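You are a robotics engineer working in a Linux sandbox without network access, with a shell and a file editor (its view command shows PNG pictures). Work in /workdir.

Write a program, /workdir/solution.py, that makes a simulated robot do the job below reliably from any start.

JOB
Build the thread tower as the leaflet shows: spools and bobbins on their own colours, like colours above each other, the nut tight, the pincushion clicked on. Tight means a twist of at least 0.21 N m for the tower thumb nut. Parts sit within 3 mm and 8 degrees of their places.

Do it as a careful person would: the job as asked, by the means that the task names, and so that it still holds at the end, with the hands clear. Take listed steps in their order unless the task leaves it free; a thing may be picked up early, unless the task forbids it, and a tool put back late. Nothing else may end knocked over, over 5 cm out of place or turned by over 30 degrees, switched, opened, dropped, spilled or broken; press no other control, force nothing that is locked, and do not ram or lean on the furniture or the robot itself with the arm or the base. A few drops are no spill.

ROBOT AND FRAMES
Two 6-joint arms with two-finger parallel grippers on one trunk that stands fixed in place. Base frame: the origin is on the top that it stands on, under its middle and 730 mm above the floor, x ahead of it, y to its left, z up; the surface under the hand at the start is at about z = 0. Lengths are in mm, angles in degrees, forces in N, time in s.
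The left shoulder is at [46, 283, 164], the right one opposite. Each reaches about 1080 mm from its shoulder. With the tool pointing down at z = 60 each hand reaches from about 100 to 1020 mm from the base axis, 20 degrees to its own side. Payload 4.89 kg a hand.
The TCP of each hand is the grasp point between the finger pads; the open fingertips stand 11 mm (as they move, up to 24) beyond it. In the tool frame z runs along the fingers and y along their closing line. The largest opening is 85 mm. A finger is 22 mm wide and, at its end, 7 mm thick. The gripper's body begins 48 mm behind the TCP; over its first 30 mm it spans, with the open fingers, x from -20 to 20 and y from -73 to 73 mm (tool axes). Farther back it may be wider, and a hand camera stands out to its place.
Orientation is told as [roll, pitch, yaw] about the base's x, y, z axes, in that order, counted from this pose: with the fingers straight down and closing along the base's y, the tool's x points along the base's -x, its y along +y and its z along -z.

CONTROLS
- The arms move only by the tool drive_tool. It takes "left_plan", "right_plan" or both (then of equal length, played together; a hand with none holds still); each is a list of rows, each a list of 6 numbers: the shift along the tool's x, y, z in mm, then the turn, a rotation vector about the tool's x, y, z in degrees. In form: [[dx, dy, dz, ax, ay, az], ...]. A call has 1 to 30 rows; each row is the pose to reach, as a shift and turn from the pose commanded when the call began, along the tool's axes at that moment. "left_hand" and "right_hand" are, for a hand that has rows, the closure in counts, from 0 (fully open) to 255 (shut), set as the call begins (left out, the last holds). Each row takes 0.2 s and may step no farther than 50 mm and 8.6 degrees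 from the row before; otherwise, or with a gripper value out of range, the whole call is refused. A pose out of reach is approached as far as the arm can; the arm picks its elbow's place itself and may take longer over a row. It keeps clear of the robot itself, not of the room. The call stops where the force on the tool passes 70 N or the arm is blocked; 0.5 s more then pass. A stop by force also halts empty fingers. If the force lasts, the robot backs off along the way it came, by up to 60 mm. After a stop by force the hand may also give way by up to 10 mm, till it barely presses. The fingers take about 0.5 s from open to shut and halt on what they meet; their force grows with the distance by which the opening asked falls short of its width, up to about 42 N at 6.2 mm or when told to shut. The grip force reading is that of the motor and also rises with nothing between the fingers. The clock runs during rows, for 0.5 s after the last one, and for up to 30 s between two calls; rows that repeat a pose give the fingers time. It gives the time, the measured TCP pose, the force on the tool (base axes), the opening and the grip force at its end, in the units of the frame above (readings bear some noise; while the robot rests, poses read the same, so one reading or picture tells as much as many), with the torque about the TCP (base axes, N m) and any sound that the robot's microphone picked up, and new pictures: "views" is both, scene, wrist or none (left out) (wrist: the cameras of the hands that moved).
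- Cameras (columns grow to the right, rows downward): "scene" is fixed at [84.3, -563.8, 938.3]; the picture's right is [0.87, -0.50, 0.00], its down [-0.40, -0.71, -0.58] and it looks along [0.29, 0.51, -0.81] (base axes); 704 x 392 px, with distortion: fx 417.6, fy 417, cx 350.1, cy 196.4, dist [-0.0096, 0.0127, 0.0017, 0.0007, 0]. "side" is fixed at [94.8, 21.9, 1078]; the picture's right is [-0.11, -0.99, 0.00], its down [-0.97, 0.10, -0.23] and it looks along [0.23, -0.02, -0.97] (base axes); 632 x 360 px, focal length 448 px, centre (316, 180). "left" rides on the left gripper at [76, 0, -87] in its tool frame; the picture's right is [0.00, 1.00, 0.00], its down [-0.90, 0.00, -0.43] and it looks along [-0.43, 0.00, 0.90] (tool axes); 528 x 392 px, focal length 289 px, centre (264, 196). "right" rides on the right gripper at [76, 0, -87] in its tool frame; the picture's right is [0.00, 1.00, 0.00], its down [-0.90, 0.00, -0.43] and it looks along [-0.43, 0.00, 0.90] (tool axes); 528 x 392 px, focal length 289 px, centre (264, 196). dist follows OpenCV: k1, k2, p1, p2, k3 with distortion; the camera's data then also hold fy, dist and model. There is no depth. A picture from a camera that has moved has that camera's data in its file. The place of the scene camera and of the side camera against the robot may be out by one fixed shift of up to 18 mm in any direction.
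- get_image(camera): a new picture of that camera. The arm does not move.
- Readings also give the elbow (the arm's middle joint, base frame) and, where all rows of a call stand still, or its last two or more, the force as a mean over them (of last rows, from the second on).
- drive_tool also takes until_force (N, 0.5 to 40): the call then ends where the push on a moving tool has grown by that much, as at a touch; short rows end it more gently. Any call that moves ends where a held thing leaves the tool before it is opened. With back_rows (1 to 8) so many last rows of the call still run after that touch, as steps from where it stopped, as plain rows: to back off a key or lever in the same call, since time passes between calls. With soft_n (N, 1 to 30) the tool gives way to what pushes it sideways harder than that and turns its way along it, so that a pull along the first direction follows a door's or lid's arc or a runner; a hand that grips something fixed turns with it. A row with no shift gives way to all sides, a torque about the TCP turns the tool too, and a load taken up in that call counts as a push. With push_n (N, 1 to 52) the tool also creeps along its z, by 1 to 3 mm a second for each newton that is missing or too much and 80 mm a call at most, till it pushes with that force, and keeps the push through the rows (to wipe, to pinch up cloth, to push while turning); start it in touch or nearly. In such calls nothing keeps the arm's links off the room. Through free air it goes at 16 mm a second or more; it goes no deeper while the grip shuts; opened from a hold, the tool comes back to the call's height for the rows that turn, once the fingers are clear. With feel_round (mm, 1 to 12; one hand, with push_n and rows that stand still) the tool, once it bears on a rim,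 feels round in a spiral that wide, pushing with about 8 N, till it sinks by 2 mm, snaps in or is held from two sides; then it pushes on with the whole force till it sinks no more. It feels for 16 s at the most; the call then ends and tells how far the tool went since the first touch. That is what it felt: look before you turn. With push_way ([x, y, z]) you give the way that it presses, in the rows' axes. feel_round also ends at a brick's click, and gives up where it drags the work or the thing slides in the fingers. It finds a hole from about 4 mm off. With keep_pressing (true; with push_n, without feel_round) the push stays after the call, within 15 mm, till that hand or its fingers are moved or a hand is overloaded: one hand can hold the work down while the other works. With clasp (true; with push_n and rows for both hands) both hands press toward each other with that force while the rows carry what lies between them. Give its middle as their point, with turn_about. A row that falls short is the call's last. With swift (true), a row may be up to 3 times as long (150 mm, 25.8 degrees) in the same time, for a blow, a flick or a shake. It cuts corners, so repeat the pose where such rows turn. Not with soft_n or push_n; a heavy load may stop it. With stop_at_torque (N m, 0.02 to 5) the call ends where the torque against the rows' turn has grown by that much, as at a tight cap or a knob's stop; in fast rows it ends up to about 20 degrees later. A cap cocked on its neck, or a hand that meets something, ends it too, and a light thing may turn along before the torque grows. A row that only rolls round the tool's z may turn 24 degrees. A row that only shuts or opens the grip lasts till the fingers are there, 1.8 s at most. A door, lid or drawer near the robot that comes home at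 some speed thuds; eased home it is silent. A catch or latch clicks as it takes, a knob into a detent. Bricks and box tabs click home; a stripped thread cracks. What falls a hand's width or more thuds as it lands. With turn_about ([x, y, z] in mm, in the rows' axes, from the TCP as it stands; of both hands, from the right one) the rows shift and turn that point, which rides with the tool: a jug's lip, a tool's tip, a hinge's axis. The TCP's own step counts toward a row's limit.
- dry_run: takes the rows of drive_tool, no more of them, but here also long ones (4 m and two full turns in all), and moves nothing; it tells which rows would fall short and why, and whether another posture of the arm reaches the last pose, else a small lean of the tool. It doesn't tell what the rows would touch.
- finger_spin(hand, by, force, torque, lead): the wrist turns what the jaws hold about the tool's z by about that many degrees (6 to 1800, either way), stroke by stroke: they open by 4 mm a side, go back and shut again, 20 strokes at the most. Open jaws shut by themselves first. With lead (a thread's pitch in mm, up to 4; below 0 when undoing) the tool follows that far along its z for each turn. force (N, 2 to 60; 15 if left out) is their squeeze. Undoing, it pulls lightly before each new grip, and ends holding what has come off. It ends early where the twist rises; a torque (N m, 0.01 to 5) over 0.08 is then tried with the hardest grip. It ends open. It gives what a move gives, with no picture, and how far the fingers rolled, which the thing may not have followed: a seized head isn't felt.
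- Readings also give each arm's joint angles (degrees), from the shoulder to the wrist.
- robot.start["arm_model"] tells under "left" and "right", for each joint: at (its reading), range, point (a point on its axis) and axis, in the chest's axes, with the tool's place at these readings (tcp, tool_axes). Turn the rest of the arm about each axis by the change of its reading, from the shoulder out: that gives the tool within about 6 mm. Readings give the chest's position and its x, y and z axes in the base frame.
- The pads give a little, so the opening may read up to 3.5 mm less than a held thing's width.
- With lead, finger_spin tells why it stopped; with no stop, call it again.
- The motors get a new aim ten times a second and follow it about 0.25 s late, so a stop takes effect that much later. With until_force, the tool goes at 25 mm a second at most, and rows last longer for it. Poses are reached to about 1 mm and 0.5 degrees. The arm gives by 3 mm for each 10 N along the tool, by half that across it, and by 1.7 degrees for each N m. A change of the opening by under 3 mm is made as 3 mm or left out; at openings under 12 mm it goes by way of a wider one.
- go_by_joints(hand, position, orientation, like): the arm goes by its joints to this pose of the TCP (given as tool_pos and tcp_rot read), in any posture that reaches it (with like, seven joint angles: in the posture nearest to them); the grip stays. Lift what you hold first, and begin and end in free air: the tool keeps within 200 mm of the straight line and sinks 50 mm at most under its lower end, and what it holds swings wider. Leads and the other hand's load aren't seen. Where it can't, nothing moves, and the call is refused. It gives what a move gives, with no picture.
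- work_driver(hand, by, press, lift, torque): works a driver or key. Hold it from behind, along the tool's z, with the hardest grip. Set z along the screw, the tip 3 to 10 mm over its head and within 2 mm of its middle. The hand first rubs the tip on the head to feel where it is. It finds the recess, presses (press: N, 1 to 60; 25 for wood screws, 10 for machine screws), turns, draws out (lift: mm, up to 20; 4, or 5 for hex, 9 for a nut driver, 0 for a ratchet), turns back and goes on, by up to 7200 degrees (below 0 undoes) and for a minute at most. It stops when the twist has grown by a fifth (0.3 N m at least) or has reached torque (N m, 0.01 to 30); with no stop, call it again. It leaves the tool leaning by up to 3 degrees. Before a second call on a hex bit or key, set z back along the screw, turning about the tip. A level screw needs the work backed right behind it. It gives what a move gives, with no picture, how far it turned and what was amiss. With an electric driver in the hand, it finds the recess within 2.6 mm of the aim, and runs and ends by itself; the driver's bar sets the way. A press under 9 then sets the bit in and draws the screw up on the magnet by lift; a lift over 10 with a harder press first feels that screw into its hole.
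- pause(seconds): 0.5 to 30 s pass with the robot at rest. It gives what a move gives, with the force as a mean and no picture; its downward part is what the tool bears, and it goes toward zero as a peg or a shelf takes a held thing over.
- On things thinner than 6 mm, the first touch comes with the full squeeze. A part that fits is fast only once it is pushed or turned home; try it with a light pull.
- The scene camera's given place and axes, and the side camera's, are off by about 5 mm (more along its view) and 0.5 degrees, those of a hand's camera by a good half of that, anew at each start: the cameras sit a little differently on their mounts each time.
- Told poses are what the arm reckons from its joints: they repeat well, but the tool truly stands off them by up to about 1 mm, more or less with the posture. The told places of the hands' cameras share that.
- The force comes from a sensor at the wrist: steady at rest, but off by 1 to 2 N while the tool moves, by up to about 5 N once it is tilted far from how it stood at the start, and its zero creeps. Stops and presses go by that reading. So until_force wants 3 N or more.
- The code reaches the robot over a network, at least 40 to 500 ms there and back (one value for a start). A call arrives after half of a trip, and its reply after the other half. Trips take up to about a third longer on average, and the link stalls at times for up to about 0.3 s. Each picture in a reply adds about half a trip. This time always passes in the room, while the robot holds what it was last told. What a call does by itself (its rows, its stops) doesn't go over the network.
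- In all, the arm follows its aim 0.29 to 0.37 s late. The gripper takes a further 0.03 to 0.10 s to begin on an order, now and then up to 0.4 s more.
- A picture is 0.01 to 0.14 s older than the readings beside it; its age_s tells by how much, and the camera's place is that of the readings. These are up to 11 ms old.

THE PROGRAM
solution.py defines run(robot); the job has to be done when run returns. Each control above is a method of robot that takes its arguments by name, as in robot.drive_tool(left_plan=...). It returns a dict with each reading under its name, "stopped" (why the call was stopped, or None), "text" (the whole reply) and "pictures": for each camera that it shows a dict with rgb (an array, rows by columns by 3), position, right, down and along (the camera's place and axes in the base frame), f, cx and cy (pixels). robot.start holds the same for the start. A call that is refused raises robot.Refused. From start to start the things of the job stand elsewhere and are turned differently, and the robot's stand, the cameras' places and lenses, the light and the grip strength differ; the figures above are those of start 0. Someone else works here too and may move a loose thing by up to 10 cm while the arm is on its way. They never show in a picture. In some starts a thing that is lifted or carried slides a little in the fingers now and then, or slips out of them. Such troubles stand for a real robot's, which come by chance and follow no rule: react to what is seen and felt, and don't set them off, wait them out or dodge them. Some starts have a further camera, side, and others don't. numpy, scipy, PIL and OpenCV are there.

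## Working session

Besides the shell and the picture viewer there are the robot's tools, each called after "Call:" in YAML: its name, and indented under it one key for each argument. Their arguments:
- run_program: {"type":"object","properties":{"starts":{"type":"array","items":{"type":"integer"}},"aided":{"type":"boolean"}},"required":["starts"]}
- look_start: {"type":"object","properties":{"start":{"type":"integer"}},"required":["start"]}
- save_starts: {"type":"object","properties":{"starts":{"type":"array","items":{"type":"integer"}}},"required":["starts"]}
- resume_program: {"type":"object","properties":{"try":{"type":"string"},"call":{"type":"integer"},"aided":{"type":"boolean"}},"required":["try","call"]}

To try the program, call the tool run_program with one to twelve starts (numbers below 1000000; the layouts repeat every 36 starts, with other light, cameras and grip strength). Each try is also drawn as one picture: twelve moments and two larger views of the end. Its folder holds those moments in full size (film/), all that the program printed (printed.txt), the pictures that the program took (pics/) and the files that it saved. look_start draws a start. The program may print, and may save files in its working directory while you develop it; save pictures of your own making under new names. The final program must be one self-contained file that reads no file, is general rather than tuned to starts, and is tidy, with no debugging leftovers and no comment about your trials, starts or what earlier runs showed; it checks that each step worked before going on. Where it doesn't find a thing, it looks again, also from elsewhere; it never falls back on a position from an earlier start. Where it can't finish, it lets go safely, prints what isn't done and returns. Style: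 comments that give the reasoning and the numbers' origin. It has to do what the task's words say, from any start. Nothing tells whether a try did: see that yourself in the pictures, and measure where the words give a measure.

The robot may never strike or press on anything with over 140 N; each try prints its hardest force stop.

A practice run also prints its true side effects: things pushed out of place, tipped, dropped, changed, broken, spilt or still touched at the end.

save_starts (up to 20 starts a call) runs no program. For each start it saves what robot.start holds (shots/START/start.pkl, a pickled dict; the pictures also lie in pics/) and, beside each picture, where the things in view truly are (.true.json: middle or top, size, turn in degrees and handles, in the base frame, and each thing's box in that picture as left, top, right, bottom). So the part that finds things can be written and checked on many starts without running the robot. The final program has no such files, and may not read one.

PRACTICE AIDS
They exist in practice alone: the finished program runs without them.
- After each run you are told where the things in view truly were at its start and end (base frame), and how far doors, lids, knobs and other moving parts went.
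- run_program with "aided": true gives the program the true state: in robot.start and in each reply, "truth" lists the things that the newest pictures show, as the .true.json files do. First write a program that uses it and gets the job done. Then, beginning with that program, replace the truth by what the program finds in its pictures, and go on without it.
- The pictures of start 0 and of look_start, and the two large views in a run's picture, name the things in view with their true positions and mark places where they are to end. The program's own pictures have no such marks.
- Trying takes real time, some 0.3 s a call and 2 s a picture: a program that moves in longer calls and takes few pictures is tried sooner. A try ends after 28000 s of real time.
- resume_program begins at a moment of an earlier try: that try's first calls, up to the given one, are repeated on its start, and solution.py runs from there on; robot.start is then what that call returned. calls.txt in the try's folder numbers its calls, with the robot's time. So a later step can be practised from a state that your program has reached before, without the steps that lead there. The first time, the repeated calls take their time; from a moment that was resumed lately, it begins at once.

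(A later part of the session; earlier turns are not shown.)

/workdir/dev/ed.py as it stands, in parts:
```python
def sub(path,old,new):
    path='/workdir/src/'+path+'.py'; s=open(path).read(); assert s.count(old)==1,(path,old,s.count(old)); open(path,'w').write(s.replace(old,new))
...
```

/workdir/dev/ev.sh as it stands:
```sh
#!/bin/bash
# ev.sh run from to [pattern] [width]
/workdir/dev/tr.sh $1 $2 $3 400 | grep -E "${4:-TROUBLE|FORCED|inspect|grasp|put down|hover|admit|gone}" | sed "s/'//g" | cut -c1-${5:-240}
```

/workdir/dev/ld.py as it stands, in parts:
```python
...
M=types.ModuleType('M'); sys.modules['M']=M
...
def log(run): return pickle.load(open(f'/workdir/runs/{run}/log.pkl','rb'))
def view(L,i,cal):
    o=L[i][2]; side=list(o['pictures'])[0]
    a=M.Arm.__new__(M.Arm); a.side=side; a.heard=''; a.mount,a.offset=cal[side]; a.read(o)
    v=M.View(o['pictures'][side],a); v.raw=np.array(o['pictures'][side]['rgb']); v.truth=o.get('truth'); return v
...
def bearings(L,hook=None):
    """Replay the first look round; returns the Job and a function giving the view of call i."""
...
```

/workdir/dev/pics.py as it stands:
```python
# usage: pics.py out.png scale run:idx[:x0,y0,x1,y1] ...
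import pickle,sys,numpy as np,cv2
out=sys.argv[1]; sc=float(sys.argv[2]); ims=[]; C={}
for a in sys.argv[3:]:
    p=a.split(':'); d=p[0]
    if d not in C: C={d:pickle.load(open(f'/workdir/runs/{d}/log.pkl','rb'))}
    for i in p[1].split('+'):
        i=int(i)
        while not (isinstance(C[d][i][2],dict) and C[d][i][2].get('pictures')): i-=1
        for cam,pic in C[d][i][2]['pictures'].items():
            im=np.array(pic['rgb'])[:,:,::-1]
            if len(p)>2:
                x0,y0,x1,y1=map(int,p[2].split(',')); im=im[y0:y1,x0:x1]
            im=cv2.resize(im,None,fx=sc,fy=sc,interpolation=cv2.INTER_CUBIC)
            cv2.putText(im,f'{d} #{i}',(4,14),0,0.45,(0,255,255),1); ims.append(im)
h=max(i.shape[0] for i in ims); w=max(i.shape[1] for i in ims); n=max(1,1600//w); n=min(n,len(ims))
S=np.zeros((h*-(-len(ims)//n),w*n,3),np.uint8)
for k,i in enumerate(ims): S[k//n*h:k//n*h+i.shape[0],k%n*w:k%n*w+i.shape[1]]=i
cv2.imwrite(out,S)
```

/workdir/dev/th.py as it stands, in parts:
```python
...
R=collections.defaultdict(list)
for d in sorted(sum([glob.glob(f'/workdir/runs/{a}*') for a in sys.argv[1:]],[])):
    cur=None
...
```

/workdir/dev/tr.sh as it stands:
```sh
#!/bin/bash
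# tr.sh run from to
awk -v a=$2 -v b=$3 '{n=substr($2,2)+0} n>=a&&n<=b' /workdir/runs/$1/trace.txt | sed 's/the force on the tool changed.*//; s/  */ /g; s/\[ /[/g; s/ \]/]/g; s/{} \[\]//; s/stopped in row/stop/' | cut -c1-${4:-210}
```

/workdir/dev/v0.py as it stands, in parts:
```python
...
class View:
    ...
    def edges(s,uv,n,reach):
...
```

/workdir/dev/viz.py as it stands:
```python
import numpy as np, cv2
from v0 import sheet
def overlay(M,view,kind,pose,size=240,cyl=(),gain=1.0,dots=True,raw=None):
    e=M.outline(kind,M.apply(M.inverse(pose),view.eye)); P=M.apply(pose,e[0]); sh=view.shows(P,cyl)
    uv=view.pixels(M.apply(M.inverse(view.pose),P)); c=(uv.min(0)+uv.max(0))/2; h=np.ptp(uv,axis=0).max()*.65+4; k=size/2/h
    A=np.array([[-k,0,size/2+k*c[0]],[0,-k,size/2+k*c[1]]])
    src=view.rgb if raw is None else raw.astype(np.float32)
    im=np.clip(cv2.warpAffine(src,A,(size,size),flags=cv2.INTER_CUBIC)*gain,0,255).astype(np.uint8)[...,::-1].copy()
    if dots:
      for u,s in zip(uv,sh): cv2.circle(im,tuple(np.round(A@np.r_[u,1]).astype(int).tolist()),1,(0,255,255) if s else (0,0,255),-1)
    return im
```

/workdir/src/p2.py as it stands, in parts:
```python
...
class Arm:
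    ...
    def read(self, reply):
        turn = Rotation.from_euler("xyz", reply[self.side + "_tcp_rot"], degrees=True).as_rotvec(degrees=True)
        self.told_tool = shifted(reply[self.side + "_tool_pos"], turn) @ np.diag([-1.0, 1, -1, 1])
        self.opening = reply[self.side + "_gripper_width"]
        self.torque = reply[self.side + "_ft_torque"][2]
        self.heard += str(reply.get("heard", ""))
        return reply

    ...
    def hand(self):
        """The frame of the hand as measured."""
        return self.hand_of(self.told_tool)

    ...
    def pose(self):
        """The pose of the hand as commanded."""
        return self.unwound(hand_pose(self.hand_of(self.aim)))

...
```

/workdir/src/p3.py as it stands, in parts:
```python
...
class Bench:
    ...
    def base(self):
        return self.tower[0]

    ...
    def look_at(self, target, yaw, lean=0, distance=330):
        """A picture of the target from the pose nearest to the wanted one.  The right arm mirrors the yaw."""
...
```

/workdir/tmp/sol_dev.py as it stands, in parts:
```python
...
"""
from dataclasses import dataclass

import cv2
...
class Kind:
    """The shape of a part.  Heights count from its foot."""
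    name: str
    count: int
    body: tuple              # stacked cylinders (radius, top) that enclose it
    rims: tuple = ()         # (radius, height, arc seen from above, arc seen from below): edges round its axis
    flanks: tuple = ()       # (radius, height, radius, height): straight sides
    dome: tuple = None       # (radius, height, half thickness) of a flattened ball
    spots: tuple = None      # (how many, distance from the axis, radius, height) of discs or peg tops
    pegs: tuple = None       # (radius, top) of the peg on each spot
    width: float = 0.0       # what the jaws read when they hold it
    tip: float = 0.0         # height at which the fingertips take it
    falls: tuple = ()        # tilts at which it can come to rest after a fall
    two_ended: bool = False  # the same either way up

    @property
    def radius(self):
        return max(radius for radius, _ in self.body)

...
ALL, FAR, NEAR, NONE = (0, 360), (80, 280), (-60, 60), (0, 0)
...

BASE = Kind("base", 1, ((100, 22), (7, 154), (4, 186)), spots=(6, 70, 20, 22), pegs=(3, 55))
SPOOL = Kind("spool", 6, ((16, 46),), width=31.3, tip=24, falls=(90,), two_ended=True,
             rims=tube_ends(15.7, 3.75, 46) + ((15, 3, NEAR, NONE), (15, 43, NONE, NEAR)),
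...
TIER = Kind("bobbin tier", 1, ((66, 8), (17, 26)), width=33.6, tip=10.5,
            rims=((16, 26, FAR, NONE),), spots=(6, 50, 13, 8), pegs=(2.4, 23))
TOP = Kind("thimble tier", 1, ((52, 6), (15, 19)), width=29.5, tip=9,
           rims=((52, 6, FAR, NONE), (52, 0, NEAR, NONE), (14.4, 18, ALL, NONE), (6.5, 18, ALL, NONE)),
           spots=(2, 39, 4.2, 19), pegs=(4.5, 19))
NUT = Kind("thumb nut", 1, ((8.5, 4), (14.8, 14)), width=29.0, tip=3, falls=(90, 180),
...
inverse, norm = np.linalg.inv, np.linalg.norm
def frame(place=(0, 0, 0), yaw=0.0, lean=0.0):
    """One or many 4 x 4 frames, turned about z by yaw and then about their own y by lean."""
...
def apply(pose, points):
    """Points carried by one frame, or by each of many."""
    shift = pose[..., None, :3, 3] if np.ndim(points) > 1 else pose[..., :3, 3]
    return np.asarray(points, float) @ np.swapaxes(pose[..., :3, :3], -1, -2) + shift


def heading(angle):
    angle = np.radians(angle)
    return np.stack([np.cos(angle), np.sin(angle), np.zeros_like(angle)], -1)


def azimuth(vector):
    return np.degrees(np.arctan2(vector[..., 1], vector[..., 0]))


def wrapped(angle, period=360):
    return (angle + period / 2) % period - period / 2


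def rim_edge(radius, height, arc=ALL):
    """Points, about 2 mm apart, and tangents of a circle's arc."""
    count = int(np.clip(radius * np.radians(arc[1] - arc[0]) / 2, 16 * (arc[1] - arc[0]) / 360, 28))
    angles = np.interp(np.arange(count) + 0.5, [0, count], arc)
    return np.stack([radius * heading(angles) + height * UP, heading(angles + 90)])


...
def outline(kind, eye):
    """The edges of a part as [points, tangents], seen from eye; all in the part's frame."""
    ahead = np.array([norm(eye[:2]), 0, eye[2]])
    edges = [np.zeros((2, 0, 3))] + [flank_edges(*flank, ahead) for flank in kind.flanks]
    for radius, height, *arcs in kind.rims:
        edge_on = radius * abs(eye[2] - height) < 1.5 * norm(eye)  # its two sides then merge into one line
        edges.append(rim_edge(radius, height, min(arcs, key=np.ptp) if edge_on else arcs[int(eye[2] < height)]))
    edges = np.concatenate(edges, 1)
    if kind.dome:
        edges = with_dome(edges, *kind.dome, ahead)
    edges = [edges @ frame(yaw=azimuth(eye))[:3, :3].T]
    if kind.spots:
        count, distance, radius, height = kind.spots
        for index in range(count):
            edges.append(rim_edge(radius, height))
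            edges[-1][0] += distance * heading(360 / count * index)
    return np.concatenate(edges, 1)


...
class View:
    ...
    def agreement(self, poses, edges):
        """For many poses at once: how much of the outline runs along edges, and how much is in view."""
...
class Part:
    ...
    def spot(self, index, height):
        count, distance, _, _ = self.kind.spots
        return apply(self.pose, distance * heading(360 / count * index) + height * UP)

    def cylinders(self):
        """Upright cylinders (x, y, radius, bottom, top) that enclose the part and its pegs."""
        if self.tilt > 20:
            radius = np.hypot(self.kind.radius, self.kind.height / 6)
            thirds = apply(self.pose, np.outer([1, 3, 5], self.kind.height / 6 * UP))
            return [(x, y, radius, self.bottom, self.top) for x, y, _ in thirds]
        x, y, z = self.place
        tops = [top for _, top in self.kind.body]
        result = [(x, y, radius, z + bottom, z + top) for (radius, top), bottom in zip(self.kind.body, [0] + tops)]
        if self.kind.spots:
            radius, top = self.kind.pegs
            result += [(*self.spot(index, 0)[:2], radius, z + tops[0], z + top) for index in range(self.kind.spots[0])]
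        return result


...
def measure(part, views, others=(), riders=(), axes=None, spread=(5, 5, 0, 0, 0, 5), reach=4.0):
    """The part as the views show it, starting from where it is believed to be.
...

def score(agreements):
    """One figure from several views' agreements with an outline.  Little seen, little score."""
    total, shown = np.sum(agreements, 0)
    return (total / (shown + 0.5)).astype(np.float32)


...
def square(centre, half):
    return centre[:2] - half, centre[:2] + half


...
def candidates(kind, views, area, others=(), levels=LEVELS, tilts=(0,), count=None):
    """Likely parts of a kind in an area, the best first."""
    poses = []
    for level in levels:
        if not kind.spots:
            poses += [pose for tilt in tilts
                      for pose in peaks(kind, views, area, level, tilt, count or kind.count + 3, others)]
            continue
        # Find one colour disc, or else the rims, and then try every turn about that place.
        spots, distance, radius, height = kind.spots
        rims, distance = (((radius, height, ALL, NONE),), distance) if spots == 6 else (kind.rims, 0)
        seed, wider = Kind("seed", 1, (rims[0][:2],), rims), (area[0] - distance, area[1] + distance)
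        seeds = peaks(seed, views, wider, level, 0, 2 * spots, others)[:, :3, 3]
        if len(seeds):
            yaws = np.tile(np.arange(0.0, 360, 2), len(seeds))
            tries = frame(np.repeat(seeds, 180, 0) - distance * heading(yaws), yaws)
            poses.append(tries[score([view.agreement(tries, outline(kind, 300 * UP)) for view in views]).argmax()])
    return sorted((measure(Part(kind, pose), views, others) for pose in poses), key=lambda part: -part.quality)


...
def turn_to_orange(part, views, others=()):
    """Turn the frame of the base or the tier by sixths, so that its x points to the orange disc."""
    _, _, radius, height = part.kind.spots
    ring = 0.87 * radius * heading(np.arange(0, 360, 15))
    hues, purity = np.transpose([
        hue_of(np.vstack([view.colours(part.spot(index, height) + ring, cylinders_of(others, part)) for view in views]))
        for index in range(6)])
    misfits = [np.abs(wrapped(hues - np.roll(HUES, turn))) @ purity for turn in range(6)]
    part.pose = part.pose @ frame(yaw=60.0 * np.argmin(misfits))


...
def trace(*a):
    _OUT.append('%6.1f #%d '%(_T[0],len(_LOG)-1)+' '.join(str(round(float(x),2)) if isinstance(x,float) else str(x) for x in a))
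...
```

```bash
cd /workdir && a=$(grep -m1 "FORCED DROP thimble$" runs/036_start48/trace.txt | awk '{print substr($2,2)}'); b=$(grep -m1 "doesn't sit" runs/036_start48/trace.txt | awk '{print substr($2,2)}'); dev/ev.sh 036_start48 $a $((b+60)) "FORCED|admit|grasp|put down|hold|thread|pushed|felt|doubt|rises|seat|TROUBLE|storey thimble" 170 | cut -d' ' -f2-; grep -h "inspect thimble" runs/036_start48/trace.txt | sed 's/.*inspect thimble \(\[[^]]*\]\).*conv \([-0-9.]*\).*/\2 \1/' | sort -rn | head -8;  dev/ev.sh 036_start48 $((b+60)) 2000 "FORCED|admit|grasp|seat"
```

```text
#970 FORCED DROP thimble
#973 TROUBLE the thimble slipped out of the fingers
#993 admit thimble [266.8 87.74 18.] q 0.70 shown 3.00 tilt 0
#995 grasp thimble 6.92 [266.8 87.74 22. -175. 0.] 17.0 -175.0 0 tilt 0
#1003 hold thimble [0.45 0.33 0.] [0. 0. -0.] q 0.70 shown 0.74 
#1003 hold thimble [-0.24 0.33 0.45] [0. 1.76 -0.] q 0.77 shown 0.77 
#1003 storey thimble tier [0. 0. 0.] 1.07 q 0.46 shown 0.37 
#1005 thread 12.4
#1006 pushed [0.63 0.3 12.4]
#1007 felt [2.6 11.83 3.6]
#1010 doubt thimble [0.01 1.17 0.] q 0.05 shown 1.00
#1020 storey thimble tier [0. 0. 0.] -0.62 q 0.38 shown 1.89 
#1020 rises [-0.01, 0.19, 0.07, 0.09]
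#1020 seat thimble [0.86 -2.16 4.] q 0.19 shown 3.00 turn 0.4 
#1020 TROUBLE the thimble doesnt sit in its place
1342.4 #704 inspect thimble tier [ 275.46 -294.47   16.5 ] guess 0.85/0 ['0.81/0'] ['0.81/0', '0.81/0'] [-0.35 -0.08  0.  ] conv 0.16 
0.22 [266.55  87.59  18.  ]
0.17 [ 256.63 -499.5    18.  ]
-0.17 [ 218.   -497.82   18.  ]
-0.22 [195.81 276.62  11.  ]
-0.25 [  77.71 -150.19   11.  ]
-0.29 [ 219.59 -241.26   18.  ]
-0.31 [294.02 558.45   7.99]
2273.2 #1126 grasp thimble 20.46 [256.83 -499.64 26.26 -90. 40.] 17.0 5.0 40 tilt 0
2325.4 #1153 seat thimble [0.42 3.12 0.] q 0.46 shown 3.00 turn 0.5 
```

```bash
cd /workdir && grep -E "thimble tier|true up|tower \[" runs/036_start48/trace.txt | tail -n 24 | sed 's/  */ /g' | cut -c1-130;  python3 dev/pics.py tmp/a.png 1 036_start48:1003+1010+1020
```

```text
1306.7 #685 TROUBLE the thimble tier slipped out of the fingers
1342.4 #704 inspect thimble tier [ 275.46 -294.47 16.5 ] guess 0.85/0 ['0.81/0'] ['0.81/0', '0.81/0'] [-0.35 -0.08 0. ] conv 0.16 
1342.4 #704 admit thimble tier [ 275.11 -294.54 16.5 ] q 0.81 shown 3.00 tilt 0
1344.9 #706 grasp thimble tier 1.29 [ 275.11 -294.54 28. 150. 0. ] 29.5 64.93 0 tilt 0
1346.1 #707 hover thimble tier True [-0.91 0.27 0. ] 1.4 q 0.80 shown 0.82
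1357.9 #713 hold thimble tier [-1.74 1.4 0. ] [ 0. -0. -0.09] q 0.69 shown 0.75 
1357.9 #713 hold thimble tier [-2.92 1.26 1.5 ] [ 0. 0.83 -0.13] q 0.73 shown 0.75 
1357.9 #713 tower [ 0.05 -0.35 0.01] -0.14 q 0.70 shown 0.22 TRUE [ 0.7 -1.2 -0. ] tilt 0 dyaw 0.3
1366.3 #717 true up -8.3 8.2 q 0.68 
1373.1 #721 seat thimble tier [-0.1 -0.22 0. ] q 0.67 shown 0.81 turn 0.3 
1395.7 #733 tower [0.03 0.05 0.07] -0.02 q 0.71 shown 1.46 TRUE [ 0.7 -1.2 -0.1] tilt 0 dyaw 0.3
1395.7 #733 storey thimble tier [0. 0. 0.] 3.47 q 0.58 shown 3.71 
1777.0 #918 tower [-0.1 -0.16 -0.12] -0.01 q 0.72 shown 0.23 TRUE [ 0.8 -1.1 0.1] tilt 0 dyaw 0.3
1777.0 #918 storey thimble tier [0. 0. 0.] 0.98 q 0.54 shown 0.70 
2000.1 #960 tower [-0.05 0.32 0.16] -0.09 q 0.72 shown 1.44 TRUE [ 0.8 -1.4 -0.2] tilt 0 dyaw 0.5
2000.1 #960 storey thimble tier [0. 0. 0.] -1.02 q 0.54 shown 2.88 
2089.7 #1003 tower [-0.55 -0.11 0.42] 0.07 q 0.63 shown 0.27 TRUE [ 1.4 -1.3 -0.4] tilt 0 dyaw 0.3
2089.7 #1003 storey thimble tier [0. 0. 0.] 1.07 q 0.46 shown 0.37 
2135.2 #1020 tower [ 1.52 -0.71 0.06] -0.94 q 0.62 shown 0.81 TRUE [ 0.8 -1.6 -0.1] tilt 0 dyaw 0.3
2135.2 #1020 storey thimble tier [0. 0. 0.] -0.62 q 0.38 shown 1.89 
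2292.2 #1137 tower [ 0.15 -0.67 0.04] -0.19 q 0.76 shown 0.07 TRUE [ 0.7 -0.9 -0. ] tilt 0 dyaw 0.6
2292.2 #1137 storey thimble tier [0. 0. 0.] 0.0 q 0.23 shown 0.02 
2325.4 #1153 tower [ 0.27 0.22 -0.1 ] 0.12 q 0.71 shown 0.94 TRUE [ 0.4 -1.1 0.1] tilt 0 dyaw 0.4
2325.4 #1153 storey thimble tier [0. 0. 0.] 0.38 q 0.44 shown 1.98 
```

View /workdir/tmp/a.png

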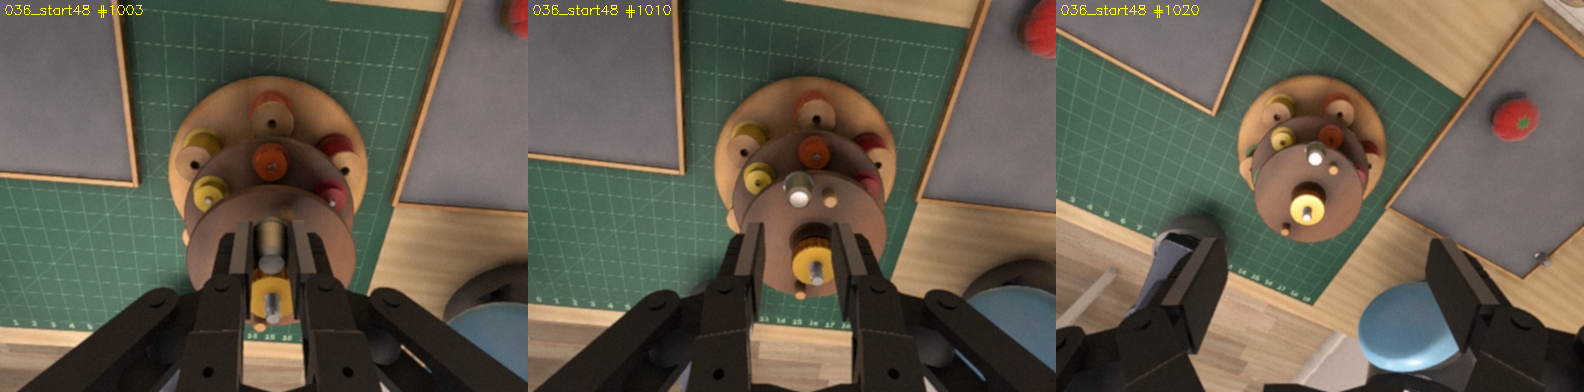

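```bash
cd /workdir && dev/tr.sh 036_start48 713 721 150 | grep -v storey; python3 dev/pics.py tmp/a.png 1.5 036_start48:707+713+717+721:130,130,395,392
```

```text
1357.9 #713 drive r [222.03 -87.71 221.12 63.33 0.] 1 miss [-0.17 -0.1 0.42] F [0.9, 1.0, -0.3] w 30.0 {'views': 'wrist'} []
1357.9 #713 hold thimble tier [-1.74 1.4 0.] [0. -0. -0.09] q 0.69 shown 0.75 
1357.9 #713 hold thimble tier [-2.92 1.26 1.5] [0. 0.83 -0.13] q 0.73 shown 0.75 
1357.9 #713 tower [0.05 -0.35 0.01] -0.14 q 0.70 shown 0.22 TRUE [0.7 -1.2 -0.] tilt 0 dyaw 0.3
1359.6 #714 drive r [224.08 -87.31 213.3 63.29 0.] 1 miss [-0.2 -0.15 -0.1] F [1.2, 0.5, 0.1] w 30.0 
1363.2 #715 drive r [224.16 -87.29 158.3 63.32 0.03] 14 miss [-0.4 0.04 -8.9] F [1.2, 1.4, -0.5] w 30.0 {'until_force': 4} ['stop 14 (right hand): 
1363.2 #715 thread 5.9
1365.1 #716 drive r [224.34 -86.87 167.2 63.4 -0.2] 4 miss [-0.02 -0.29 6.] F [-0.2, 2.6, 8.1] w 30.0 {'push_n': 8} []
1365.1 #716 pushed [0.5 0.37 -0.1]
1366.3 #717 drive r [224.58 -86.94 158.77 63.4 -0.2] 1 miss [-0.01 -0.04 -2.33] F [-0.2, 2.6, 7.5] w 30.0 {'views': 'wrist'} []
1366.3 #717 true up -8.3 8.2 q 0.68 
1368.0 #718 drive r [224.58 -86.94 159.94 55.06 -0.2] 2 miss [-0.07 -0.13 -0.86] F [3.0, 1.2, 6.6] w 30.0 
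1370.2 #719 drive r [224.75 -87.01 160.8 55.4 -0.1] 1 miss [0.9 0.64 3.] F [0.9, 1.1, 0.0] w 44.1 {'right_hand': 125} []
1371.9 #720 drive r [223.75 -87.41 201.54 55.5 -0.1] 3 miss [-0.59 -0.28 -0.66] F [1.1, 0.6, 0.2] w 44.1 
1373.1 #721 drive r [223.99 -87.24 201.87 55.25 -0.] 1 miss [-0.35 -0.25 -0.13] F [1.1, 0.7, 0.1] w 44.1 {'views': 'wrist'} []
1373.1 #721 seat thimble tier [-0.1 -0.22 0.] q 0.67 shown 0.81 turn 0.3 
```

View /workdir/tmp/a.png

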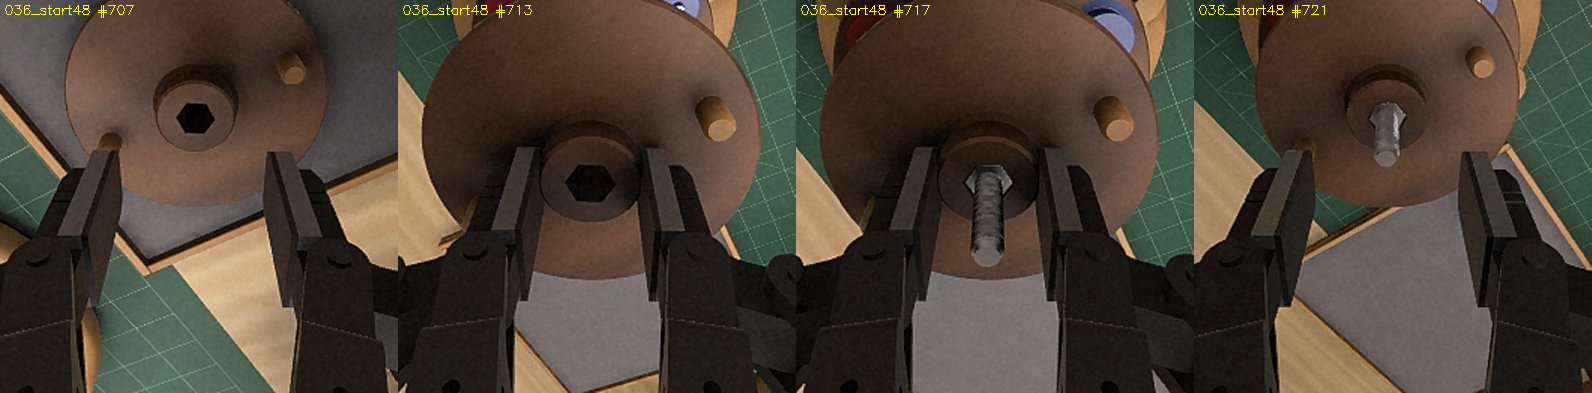

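```bash
cd /workdir && cat > dev/t11.py <<'EOF'
from ld import *
import dataclasses
from scipy.optimize import minimize
L=log('036_start48'); J,V=bearings(L)
P=[i for i,x in enumerate(L) if isinstance(x[2],dict) and x[2].get('pictures') and 695<i<=707]
views=[V(i) for i in P]; print(P)
top=M.candidates(M.TOP,views,M.square(np.array([275,-294.]),15),levels=(7,))[0]; print(top.place,top.yaw,top.quality)
def peg(r0,r1,h): return M.Kind('peg',1,((r0,h),),rims=((r1,h,M.ALL,M.NONE),(r0,0,M.NEAR,M.NONE)),flanks=((r0+(r1-r0)*.12,.12*h,r0+(r1-r0)*.88,.88*h),))
R=[]
for r0 in (4.2,4.6,5,5.4,5.8):
  for r1 in (3.9,4.2,4.5):
    for h in (12,13,14):
        s=[M.measure(M.Part(peg(r0,r1,h),M.frame(top.spot(k,6))),views,spread=(2,2,0,0,0,0)) for k in (0,1)]
        R.append((np.mean([p.quality for p in s]),r0,r1,h,M.norm(s[0].place-s[1].place)/2,M.azimuth(s[0].place-s[1].place)))
print(np.array(sorted(R)[::-1][:8]))
EOF
python3 dev/t11.py
```

```text
MORE ['spool']
[698, 701, 704, 707]
[ 274.84 -294.32    7.  ] -92.33307077443749 0.7809914120546667
[[  0.75   4.6    3.9   13.    39.12 -93.04]
 [  0.75   4.2    3.9   13.    39.29 -92.88]
 [  0.73   4.2    3.9   14.    38.99 -93.17]
 [  0.73   4.6    3.9   14.    39.04 -93.06]
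 [  0.72   4.2    3.9   12.    39.33 -93.17]
 [  0.71   4.2    4.2   12.    39.22 -92.88]
 [  0.71   4.6    3.9   12.    39.19 -93.15]
 [  0.71   5.     3.9   13.    39.09 -93.33]]
```

```bash
cd /workdir && cp -r src tmp/src_v5 && cat > tmp/e.py <<'EOF'
import sys; sys.path.insert(0,'dev')
from ed import *
sub('p1','from dataclasses import dataclass\n','from dataclasses import dataclass, replace\n')
sub('p1','''    spots: tuple = None      # (how many, distance from the axis, radius, height) of discs or peg tops
    pegs: tuple = None       # (radius, top) of the peg on each spot
''','''    spots: tuple = None      # (how many, distance from the axis) of a ring of pegs
    peg: "Kind" = None       # the shape of each of them, with its colour disc
''')
sub('p1','''BASE = Kind("base", 1, ((100, 22), (7, 154), (4, 186)), spots=(6, 70, 20, 22), pegs=(3, 55))
''','''SPOOL_PEG = Kind("spool peg", 6, ((3, 55),), rims=((20, 22, ALL, NONE),))
BOBBIN_PEG = Kind("bobbin peg", 6, ((2.4, 23),), rims=((13, 8, ALL, NONE),))
THIMBLE_PEG = Kind("thimble peg", 2, ((4.5, 19),), rims=((4.1, 19, ALL, NONE), (4.5, 6, NEAR, NONE)),
                   flanks=((4.5, 7.5, 4.5, 17.5),))
BASE = Kind("base", 1, ((100, 22), (7, 154), (4, 186)), spots=(6, 70), peg=SPOOL_PEG)
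''')
sub('p1','spots=(6, 50, 13, 8), pegs=(2.4, 23))','spots=(6, 50), peg=BOBBIN_PEG)')
sub('p1','spots=(2, 39, 4.2, 19), pegs=(4.5, 19))','spots=(2, 39), peg=THIMBLE_PEG)')
sub('p1','''        count, distance, radius, height = kind.spots
        for index in range(count):
            edges.append(rim_edge(radius, height))
            edges[-1][0] += distance * heading(360 / count * index)
''','''        count, distance = kind.spots
        for spot in distance * heading(np.arange(0, 360, 360 / count)):
            edges.append(outline(kind.peg, eye - spot))
            edges[-1][0] += spot
''')
sub('p1','count, distance, _, _ = self.kind.spots','count, distance = self.kind.spots')
sub('p1','radius, top = self.kind.pegs','radius, top = self.kind.peg.body[0]')
sub('p1','''        spots, distance, radius, height = kind.spots
        rims, distance = (((radius, height, ALL, NONE),), distance) if spots == 6 else (kind.rims, 0)
''','''        rims, distance = (kind.rims, 0) if kind is TOP else (kind.peg.rims, kind.spots[1])
''')
sub('p1','level, 0, 2 * spots, others)','level, 0, 2 * kind.peg.count, others)')
sub('p1','    _, _, radius, height = part.kind.spots\n','    radius, height, *_ = part.kind.peg.rims[0]\n')
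sub('p1','''def score(agreements):''','''def measure_turn(tier, views, others=(), spread=(1, 1, 0, 0, 0, 2), reach=4.0):
    """A tier that may have turned far.  Its rims match at any turn, so its pegs and discs alone decide."""
    pegs = replace(tier.kind, rims=())
    tries = [measure(Part(tier.kind, tier.pose @ frame(yaw=turn)), views, others, spread=spread, reach=reach)
             for turn in range(-18, 19, 3)]
    return max(tries, key=lambda seen: score([
        view.agreement(seen.pose[None], outline(pegs, apply(inverse(seen.pose), view.eye))) for view in views]))


def score(agreements):''')
EOF
python3 tmp/e.py; grep -n "spots\|\.pegs" src/p2.py src/p3.py dev/viz.py | cut -c1-140; cat > dev/t12.py <<'EOF'
from ld import *
import glob,re,dataclasses
for d in sorted(sum([glob.glob(f'/workdir/runs/{a}*') for a in sys.argv[1:]],[])):
    run=d.split('/')[-1]; L=log(run); J,V=bearings(L,lambda J:setattr(J,'survey',lambda a,t=0:[J.look_at() for _ in range(4*(t==0))]))
    T=open(d+'/trace.txt').read().split('\n')
    idx=lambda l:int(l.split()[1][1:])
    tu=[l for l in T if ' true up' in l][-1]; se=[l for l in T if ' seat thimble tier' in l][-1]; sn=[l for l in T if ' seat thumb nut' in l]
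    P=[i for i,x in enumerate(L) if isinstance(x[2],dict) and x[2].get('pictures')]
    rv=[idx(l) for l in T if ' review' in l and idx(l)>idx(se)]
    pegs=dataclasses.replace(M.TOP,rims=())
    v=V(idx(tu)); c=np.r_[v.arm.hand[:2,3],140]; out=[]
    for tag,ids,kw in (('tu',[idx(tu)],dict(spread=(2,2,2,1,1,2),reach=8.)),('seat',[idx(se)],dict(spread=(1,1,0,0,0,2))),('nut',[idx(l) for l in sn[-1:]],dict(spread=(1,1,0,0,0,2))),('rev',[i for i in P if rv and i<=rv[0]][-4:],dict(spread=(1,1,0,0,0,2)))):
        if not ids: continue
        views=[V(i) for i in ids]; R=[]
        for turn in range(-18,19,3):
            s=M.measure(M.Part(M.TOP,M.frame(c,J.base.yaw+turn)),views,**kw)
            R.append((M.score([w.agreement(s.pose[None],M.outline(pegs,M.apply(M.inverse(s.pose),w.eye))) for w in views])[0],M.wrapped(s.yaw-J.base.yaw,180),s.quality))
        R.sort(reverse=True); o=[r for r in R if abs(r[1]-R[0][1])>3]
        out.append('%s %5.1f s%.2f/%.2f q%.2f'%(tag,R[0][1],R[0][0],o[0][0],R[0][2]))
    print(run,'old',tu.split()[4].rjust(4),' | '.join(out))
EOF
python3 dev/t12.py 030 031 035 036
```

```text
src/p3.py:279:            if host.kind.spots:
src/p3.py:442:    def free_spots(self, part):
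src/p3.py:445:        spots = grid((low + 20, high - 40), 20, LEVELS[1]).reshape(-1, 3)
src/p3.py:447:        room = (norm(spots[:, None, :2] - things[:, :2], axis=2) - things[:, 2]).min(1) - part.kind.radius
src/p3.py:448:        cramped = np.maximum(320 - norm((spots - self.active.shoulder)[:, :2], axis=1), 0)
src/p3.py:449:        return spots[cheapest(np.where(room > 8, 0.15 * cramped - np.minimum(room, 40), np.inf), 12)]
src/p3.py:451:    def rests(self, part, spots, lean):
src/p3.py:452:        """Hand poses of one lean with the fingertips just over the spots, and their costs."""
src/p3.py:454:        poses = [(x, y, z + height, yaw, lean) for x, y, z in spots for yaw in range(0, 360, 15)]
src/p3.py:464:        arm, kind, axis, spots = self.active, part.kind, part.pose[:3, 2], self.free_spots(part)
src/p3.py:465:        resting_costs = [self.rests(part, spots, lean)[1].min(initial=1e6) for lean in LOW_LEANS]
src/p3.py:496:        spots = self.free_spots(arm.load)
src/p3.py:498:            poses, costs = self.rests(arm.held, spots, lean)
030_start11 old  0.4 tu   1.0 s0.42/0.10 q0.60 | seat   1.2 s0.57/0.07 q0.66 | nut  -1.0 s0.43/0.13 q0.55 | rev  -2.9 s0.15/0.09 q0.37
030_start13 old  0.4 tu   1.1 s0.37/0.03 q0.56 | seat   0.8 s0.49/0.11 q0.65 | nut   0.3 s0.55/0.13 q0.57 | rev   3.3 s0.17/0.14 q0.37
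030_start7 old  0.3 tu  -0.2 s0.42/0.09 q0.66 | seat   0.9 s0.49/0.04 q0.70 | nut  -1.3 s0.49/0.13 q0.51 | rev   1.8 s0.14/0.12 q0.39
030_start8 old -1.1 tu  -0.2 s0.50/0.10 q0.63 | seat  -1.7 s0.55/0.06 q0.68 | nut  -1.4 s0.50/0.07 q0.61 | rev   5.3 s0.11/0.09 q0.34
MORE ['bobbin tier', 'thimble tier', 'spool', 'long column', 'short column', 'thumb nut', 'bobbin', 'pincushion', 'thimble']
031_start36 old  4.1 tu  -3.3 s0.45/0.09 q0.61 | seat   0.1 s0.57/0.07 q0.69 | nut   0.4 s0.52/0.21 q0.56 | rev  -2.7 s0.16/0.07 q0.39
031_start37 old  0.4 tu  -1.9 s0.40/0.08 q0.61 | seat  -2.0 s0.55/0.07 q0.70 | nut  -2.4 s0.54/0.22 q0.55 | rev  -3.5 s0.12/0.10 q0.38
031_start38 old  2.1 tu  -1.9 s0.46/0.10 q0.61 | seat   0.8 s0.58/0.08 q0.71 | nut   0.7 s0.43/0.13 q0.55 | rev   2.0 s0.17/0.16 q0.40
031_start39 old  4.9 tu  -2.3 s0.48/0.10 q0.60 | seat   2.3 s0.56/0.05 q0.69 | nut   1.7 s0.47/0.27 q0.49 | rev   0.9 s0.17/0.05 q0.36
031_start40 old -0.1 tu  -1.4 s0.45/0.11 q0.58 | seat  -1.6 s0.51/0.07 q0.69 | nut  -1.2 s0.51/0.10 q0.49 | rev  -3.6 s0.11/0.09 q0.37
031_start41 old -0.9 tu  -0.3 s0.40/0.04 q0.59 | seat  -0.5 s0.55/0.06 q0.72 | nut  -1.5 s0.45/0.25 q0.52 | rev  -2.2 s0.13/0.09 q0.37
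031_start42 old  2.9 tu  -2.2 s0.47/0.11 q0.58 | seat  -0.5 s0.54/0.06 q0.67 | nut  -0.6 s0.48/0.16 q0.52 | rev  -0.3 s0.17/0.08 q0.36
MORE ['bobbin tier', 'thimble tier', 'spool', 'long column', 'short column', 'thumb nut', 'bobbin', 'pincushion', 'thimble']
031_start45 old  1.6 tu  -0.8 s0.45/0.09 q0.57 | seat  -0.0 s0.53/0.07 q0.68 | nut  -1.1 s0.48/0.21 q0.48 | rev  -1.0 s0.13/0.12 q0.35
035_start38 old -2.3 tu   1.4 s0.48/0.11 q0.62 | seat  -0.5 s0.59/0.09 q0.71 | nut  -1.2 s0.54/0.08 q0.56 | rev  -0.5 s0.67/0.07 q0.70
035_start41 old  0.8 tu  -0.6 s0.32/0.04 q0.65 | seat  -0.4 s0.57/0.04 q0.71
036_start46 old  1.7 tu  -1.1 s0.33/0.06 q0.69 | seat   0.7 s0.52/0.11 q0.72 | nut  -1.1 s0.50/0.29 q0.51 | rev   0.4 s0.65/0.07 q0.71
036_start48 old -8.3 tu  -2.6 s0.35/0.26 q0.68 | seat  -8.0 s0.41/0.17 q0.68 | nut  -7.6 s0.46/0.07 q0.52 | rev  -7.6 s0.65/0.07 q0.69
036_start50 old  1.2 tu  -1.3 s0.32/0.07 q0.62 | seat  -0.2 s0.48/0.06 q0.62 | nut  -0.6 s0.53/0.10 q0.57 | rev   0.2 s0.65/0.05 q0.68
036_start51 old  1.7 tu   0.2 s0.33/0.09 q0.56 | seat   1.8 s0.54/0.12 q0.68 | nut   1.3 s0.49/0.12 q0.53 | rev   1.4 s0.66/0.06 q0.70
```

```bash
cd /workdir && b=$(grep -m1 "hasn't stayed" runs/036_start46/trace.txt | awk '{print substr($2,2)}'); dev/ev.sh 036_start46 $((b-45)) $((b+45)) "admit|grasp|put down|inspect|TROUBLE" 200 | cut -d' ' -f2-; b=$(grep -m1 "right arm was held" runs/036_start46/trace.txt | awk '{print substr($2,2)}'); dev/tr.sh 036_start46 $((b-5)) $((b+2)) 170 | cut -d' ' -f2-; dev/ev.sh 036_start48 735 920 "admit|grasp|put down|TROUBLE|left the tool" 150 | cut -d' ' -f2-
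```

```text
#1132 TROUBLE the thumb nut slipped out of the fingers
#1152 inspect thumb nut [330.68 -435.1 14.] guess 0.86/180 [0.83/180, 0.75/0, 0.35/90] [0.84/179, 0.61/27, 0.46/151] [-0.01 0.34 0.] conv 0.18 
#1152 admit thumb nut [330.67 -434.76 14.] q 0.83 shown 3.00 tilt 180
#1154 grasp thumb nut 4.82 [330.67 -434.76 24.76 -90. -40.] 29.0 270.0 55.0 tilt 180
#1160 put down [409.43 -382.73 24.39 -90. 55.] tilt 85
#1172 inspect thumb nut [408.96 -372.13 25.07] guess 0.00/85 [0.62/90, 0.42/0, 0.36/180] [0.66/91, 0.41/17, 0.33/175, 0.49/106, 0.40/59, 0.42/23] [1.72 -0.38 -3.27] conv -0.03 
#1172 TROUBLE the thumb nut hasnt stayed where it was put
#1191 inspect thumb nut [410.19 -372.43 21.8] guess 0.72/90 [0.65/90, 0.42/0, 0.36/180] [0.65/90, 0.43/10, 0.39/176, 0.39/50, 0.42/106, 0.35/147] [0.29 0.01 0.] conv 0.00 
#1191 admit thumb nut [410.48 -372.42 21.8] q 0.65 shown 3.00 tilt 90
#1194 grasp thumb nut 3.2 [410.58 -365.42 23.54 -90.81 -20.] 29.0 269.19 70.0 tilt 90
#1200 put down [389.43 -402.73 22.94 -90. 70.] tilt 1
#1212 inspect thumb nut [389.69 -400.66 15.59] guess 0.00/1 [0.87/0, 0.58/180, 0.33/90] [0.90/1, 0.60/178, 0.33/91, 0.77/0, 0.53/44, 0.45/156] [0.43 -1.62 -1.59] conv 0.22 
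#1212 admit thumb nut [390.12 -402.28 14.] q 0.87 shown 3.00 tilt 0
#1214 grasp thumb nut 0.66 [390.12 -402.28 22. 120. 0.] 29.0 120.16 0 tilt 0
#1345 drive r [312.54 -310.07 24.02 -155.25 -25.] 10 miss [0.16 0.47 -0.07] F [-1.5, -0.6, 0.3] w 30.5 {'until_force': 8} []
#1346 drive r [312.64 -310.17 24.02 -155.27 -25.] 1 miss [0.06 0.41 -0.58] F [-1.2, -0.7, 2.4] w 14.8 {'right_hand': 255} []
#1348 drive r [312.78 -310.25 39.92 -155.26 -25.] 1 miss [0.27 0.02 0.31] F [-1.7, -0.7, -0.9] w 14.8 
#1349 drive r [389.43 -402.73 39.92 -90. 72.] 15 miss [26.61 -44.93 55.44] F [0.8, 0.2, 0.1] w 14.8 
#1350 drive r [389.43 -402.73 39.92 -90. 72.] 9 miss [26.32 -45.13 55.53] F [0.8, 0.4, -0.2] w 14.8 
#1350 TROUBLE the right arm was held up: out of reach
#1352 drive r [389.43 -362.73 47.84 -120. 17.4] 2 miss [0.07 0.33 0.96] F [0.5, -0.4, -0.2] w 14.8 
#1352 put down [389.43 -362.73 32.84 -120. 17.4] tilt 55
#737 grasp thumb nut 4.42 [231.85 -412.91 26.26 5. 45.] 29.0 2.68 45 tilt 0
#745 TROUBLE the thumb nut slipped out of the fingers
#770 admit thumb nut [239.27 -407.29 14.] q 0.92 shown 3.00 tilt 0
#772 grasp thumb nut 2.21 [239.27 -407.29 25.04 5. 20.] 29.0 2.68 20 tilt 0
#777 drive r [239.21 -407.55 218.53 4.85 20.05] 7 miss [-26.71 0.6 73.07] F [-0.2, 1.1, 0.0] w 0.0 {} [stop 5 (right hand): the held thing left
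#777 TROUBLE the thumb nut slipped out of the fingers
#804 admit thumb nut [239.6 -453.38 14.] q 0.82 shown 3.00 tilt 180
#816 admit thimble [256.83 -499.64 18.] q 0.71 shown 3.00 tilt 0
#823 grasp thumb nut 5.8 [239.6 -453.38 24.76 -165. -40.] 29.0 195.0 55.0 tilt 180
#830 put down [390. -427.16 24.39 -120. 55.] tilt 85
#842 admit thumb nut [390.11 -408.38 21.8] q 0.68 shown 3.00 tilt 90
#844 grasp thumb nut 3.08 [386.57 -414.42 24.02 59.61 -25.] 29.0 59.61 65.0 tilt 90
#851 put down [390. -427.16 23.54 -60. 65.] tilt 0
#863 admit thumb nut [387.66 -424.64 14.] q 0.85 shown 3.00 tilt 180
#870 grasp thumb nut 5.21 [387.66 -424.64 24.76 -60. -40.] 29.0 300.0 55.0 tilt 180
#876 put down [390. -427.16 24.39 -60. 55.] tilt 85
#888 admit thumb nut [381.74 -416.11 21.8] q 0.68 shown 3.00 tilt 90
#890 grasp thumb nut 3.25 [378.18 -410.08 23.54 -59.46 -20.] 29.0 300.54 70.0 tilt 90
#896 put down [390. -447.16 22.94 -90. 70.] tilt 0
#909 admit thumb nut [388.73 -444.33 14.] q 0.88 shown 3.00 tilt 0
#911 grasp thumb nut 0.91 [388.73 -444.33 22. -35. 0.] 29.0 -32.32 0 tilt 0
```

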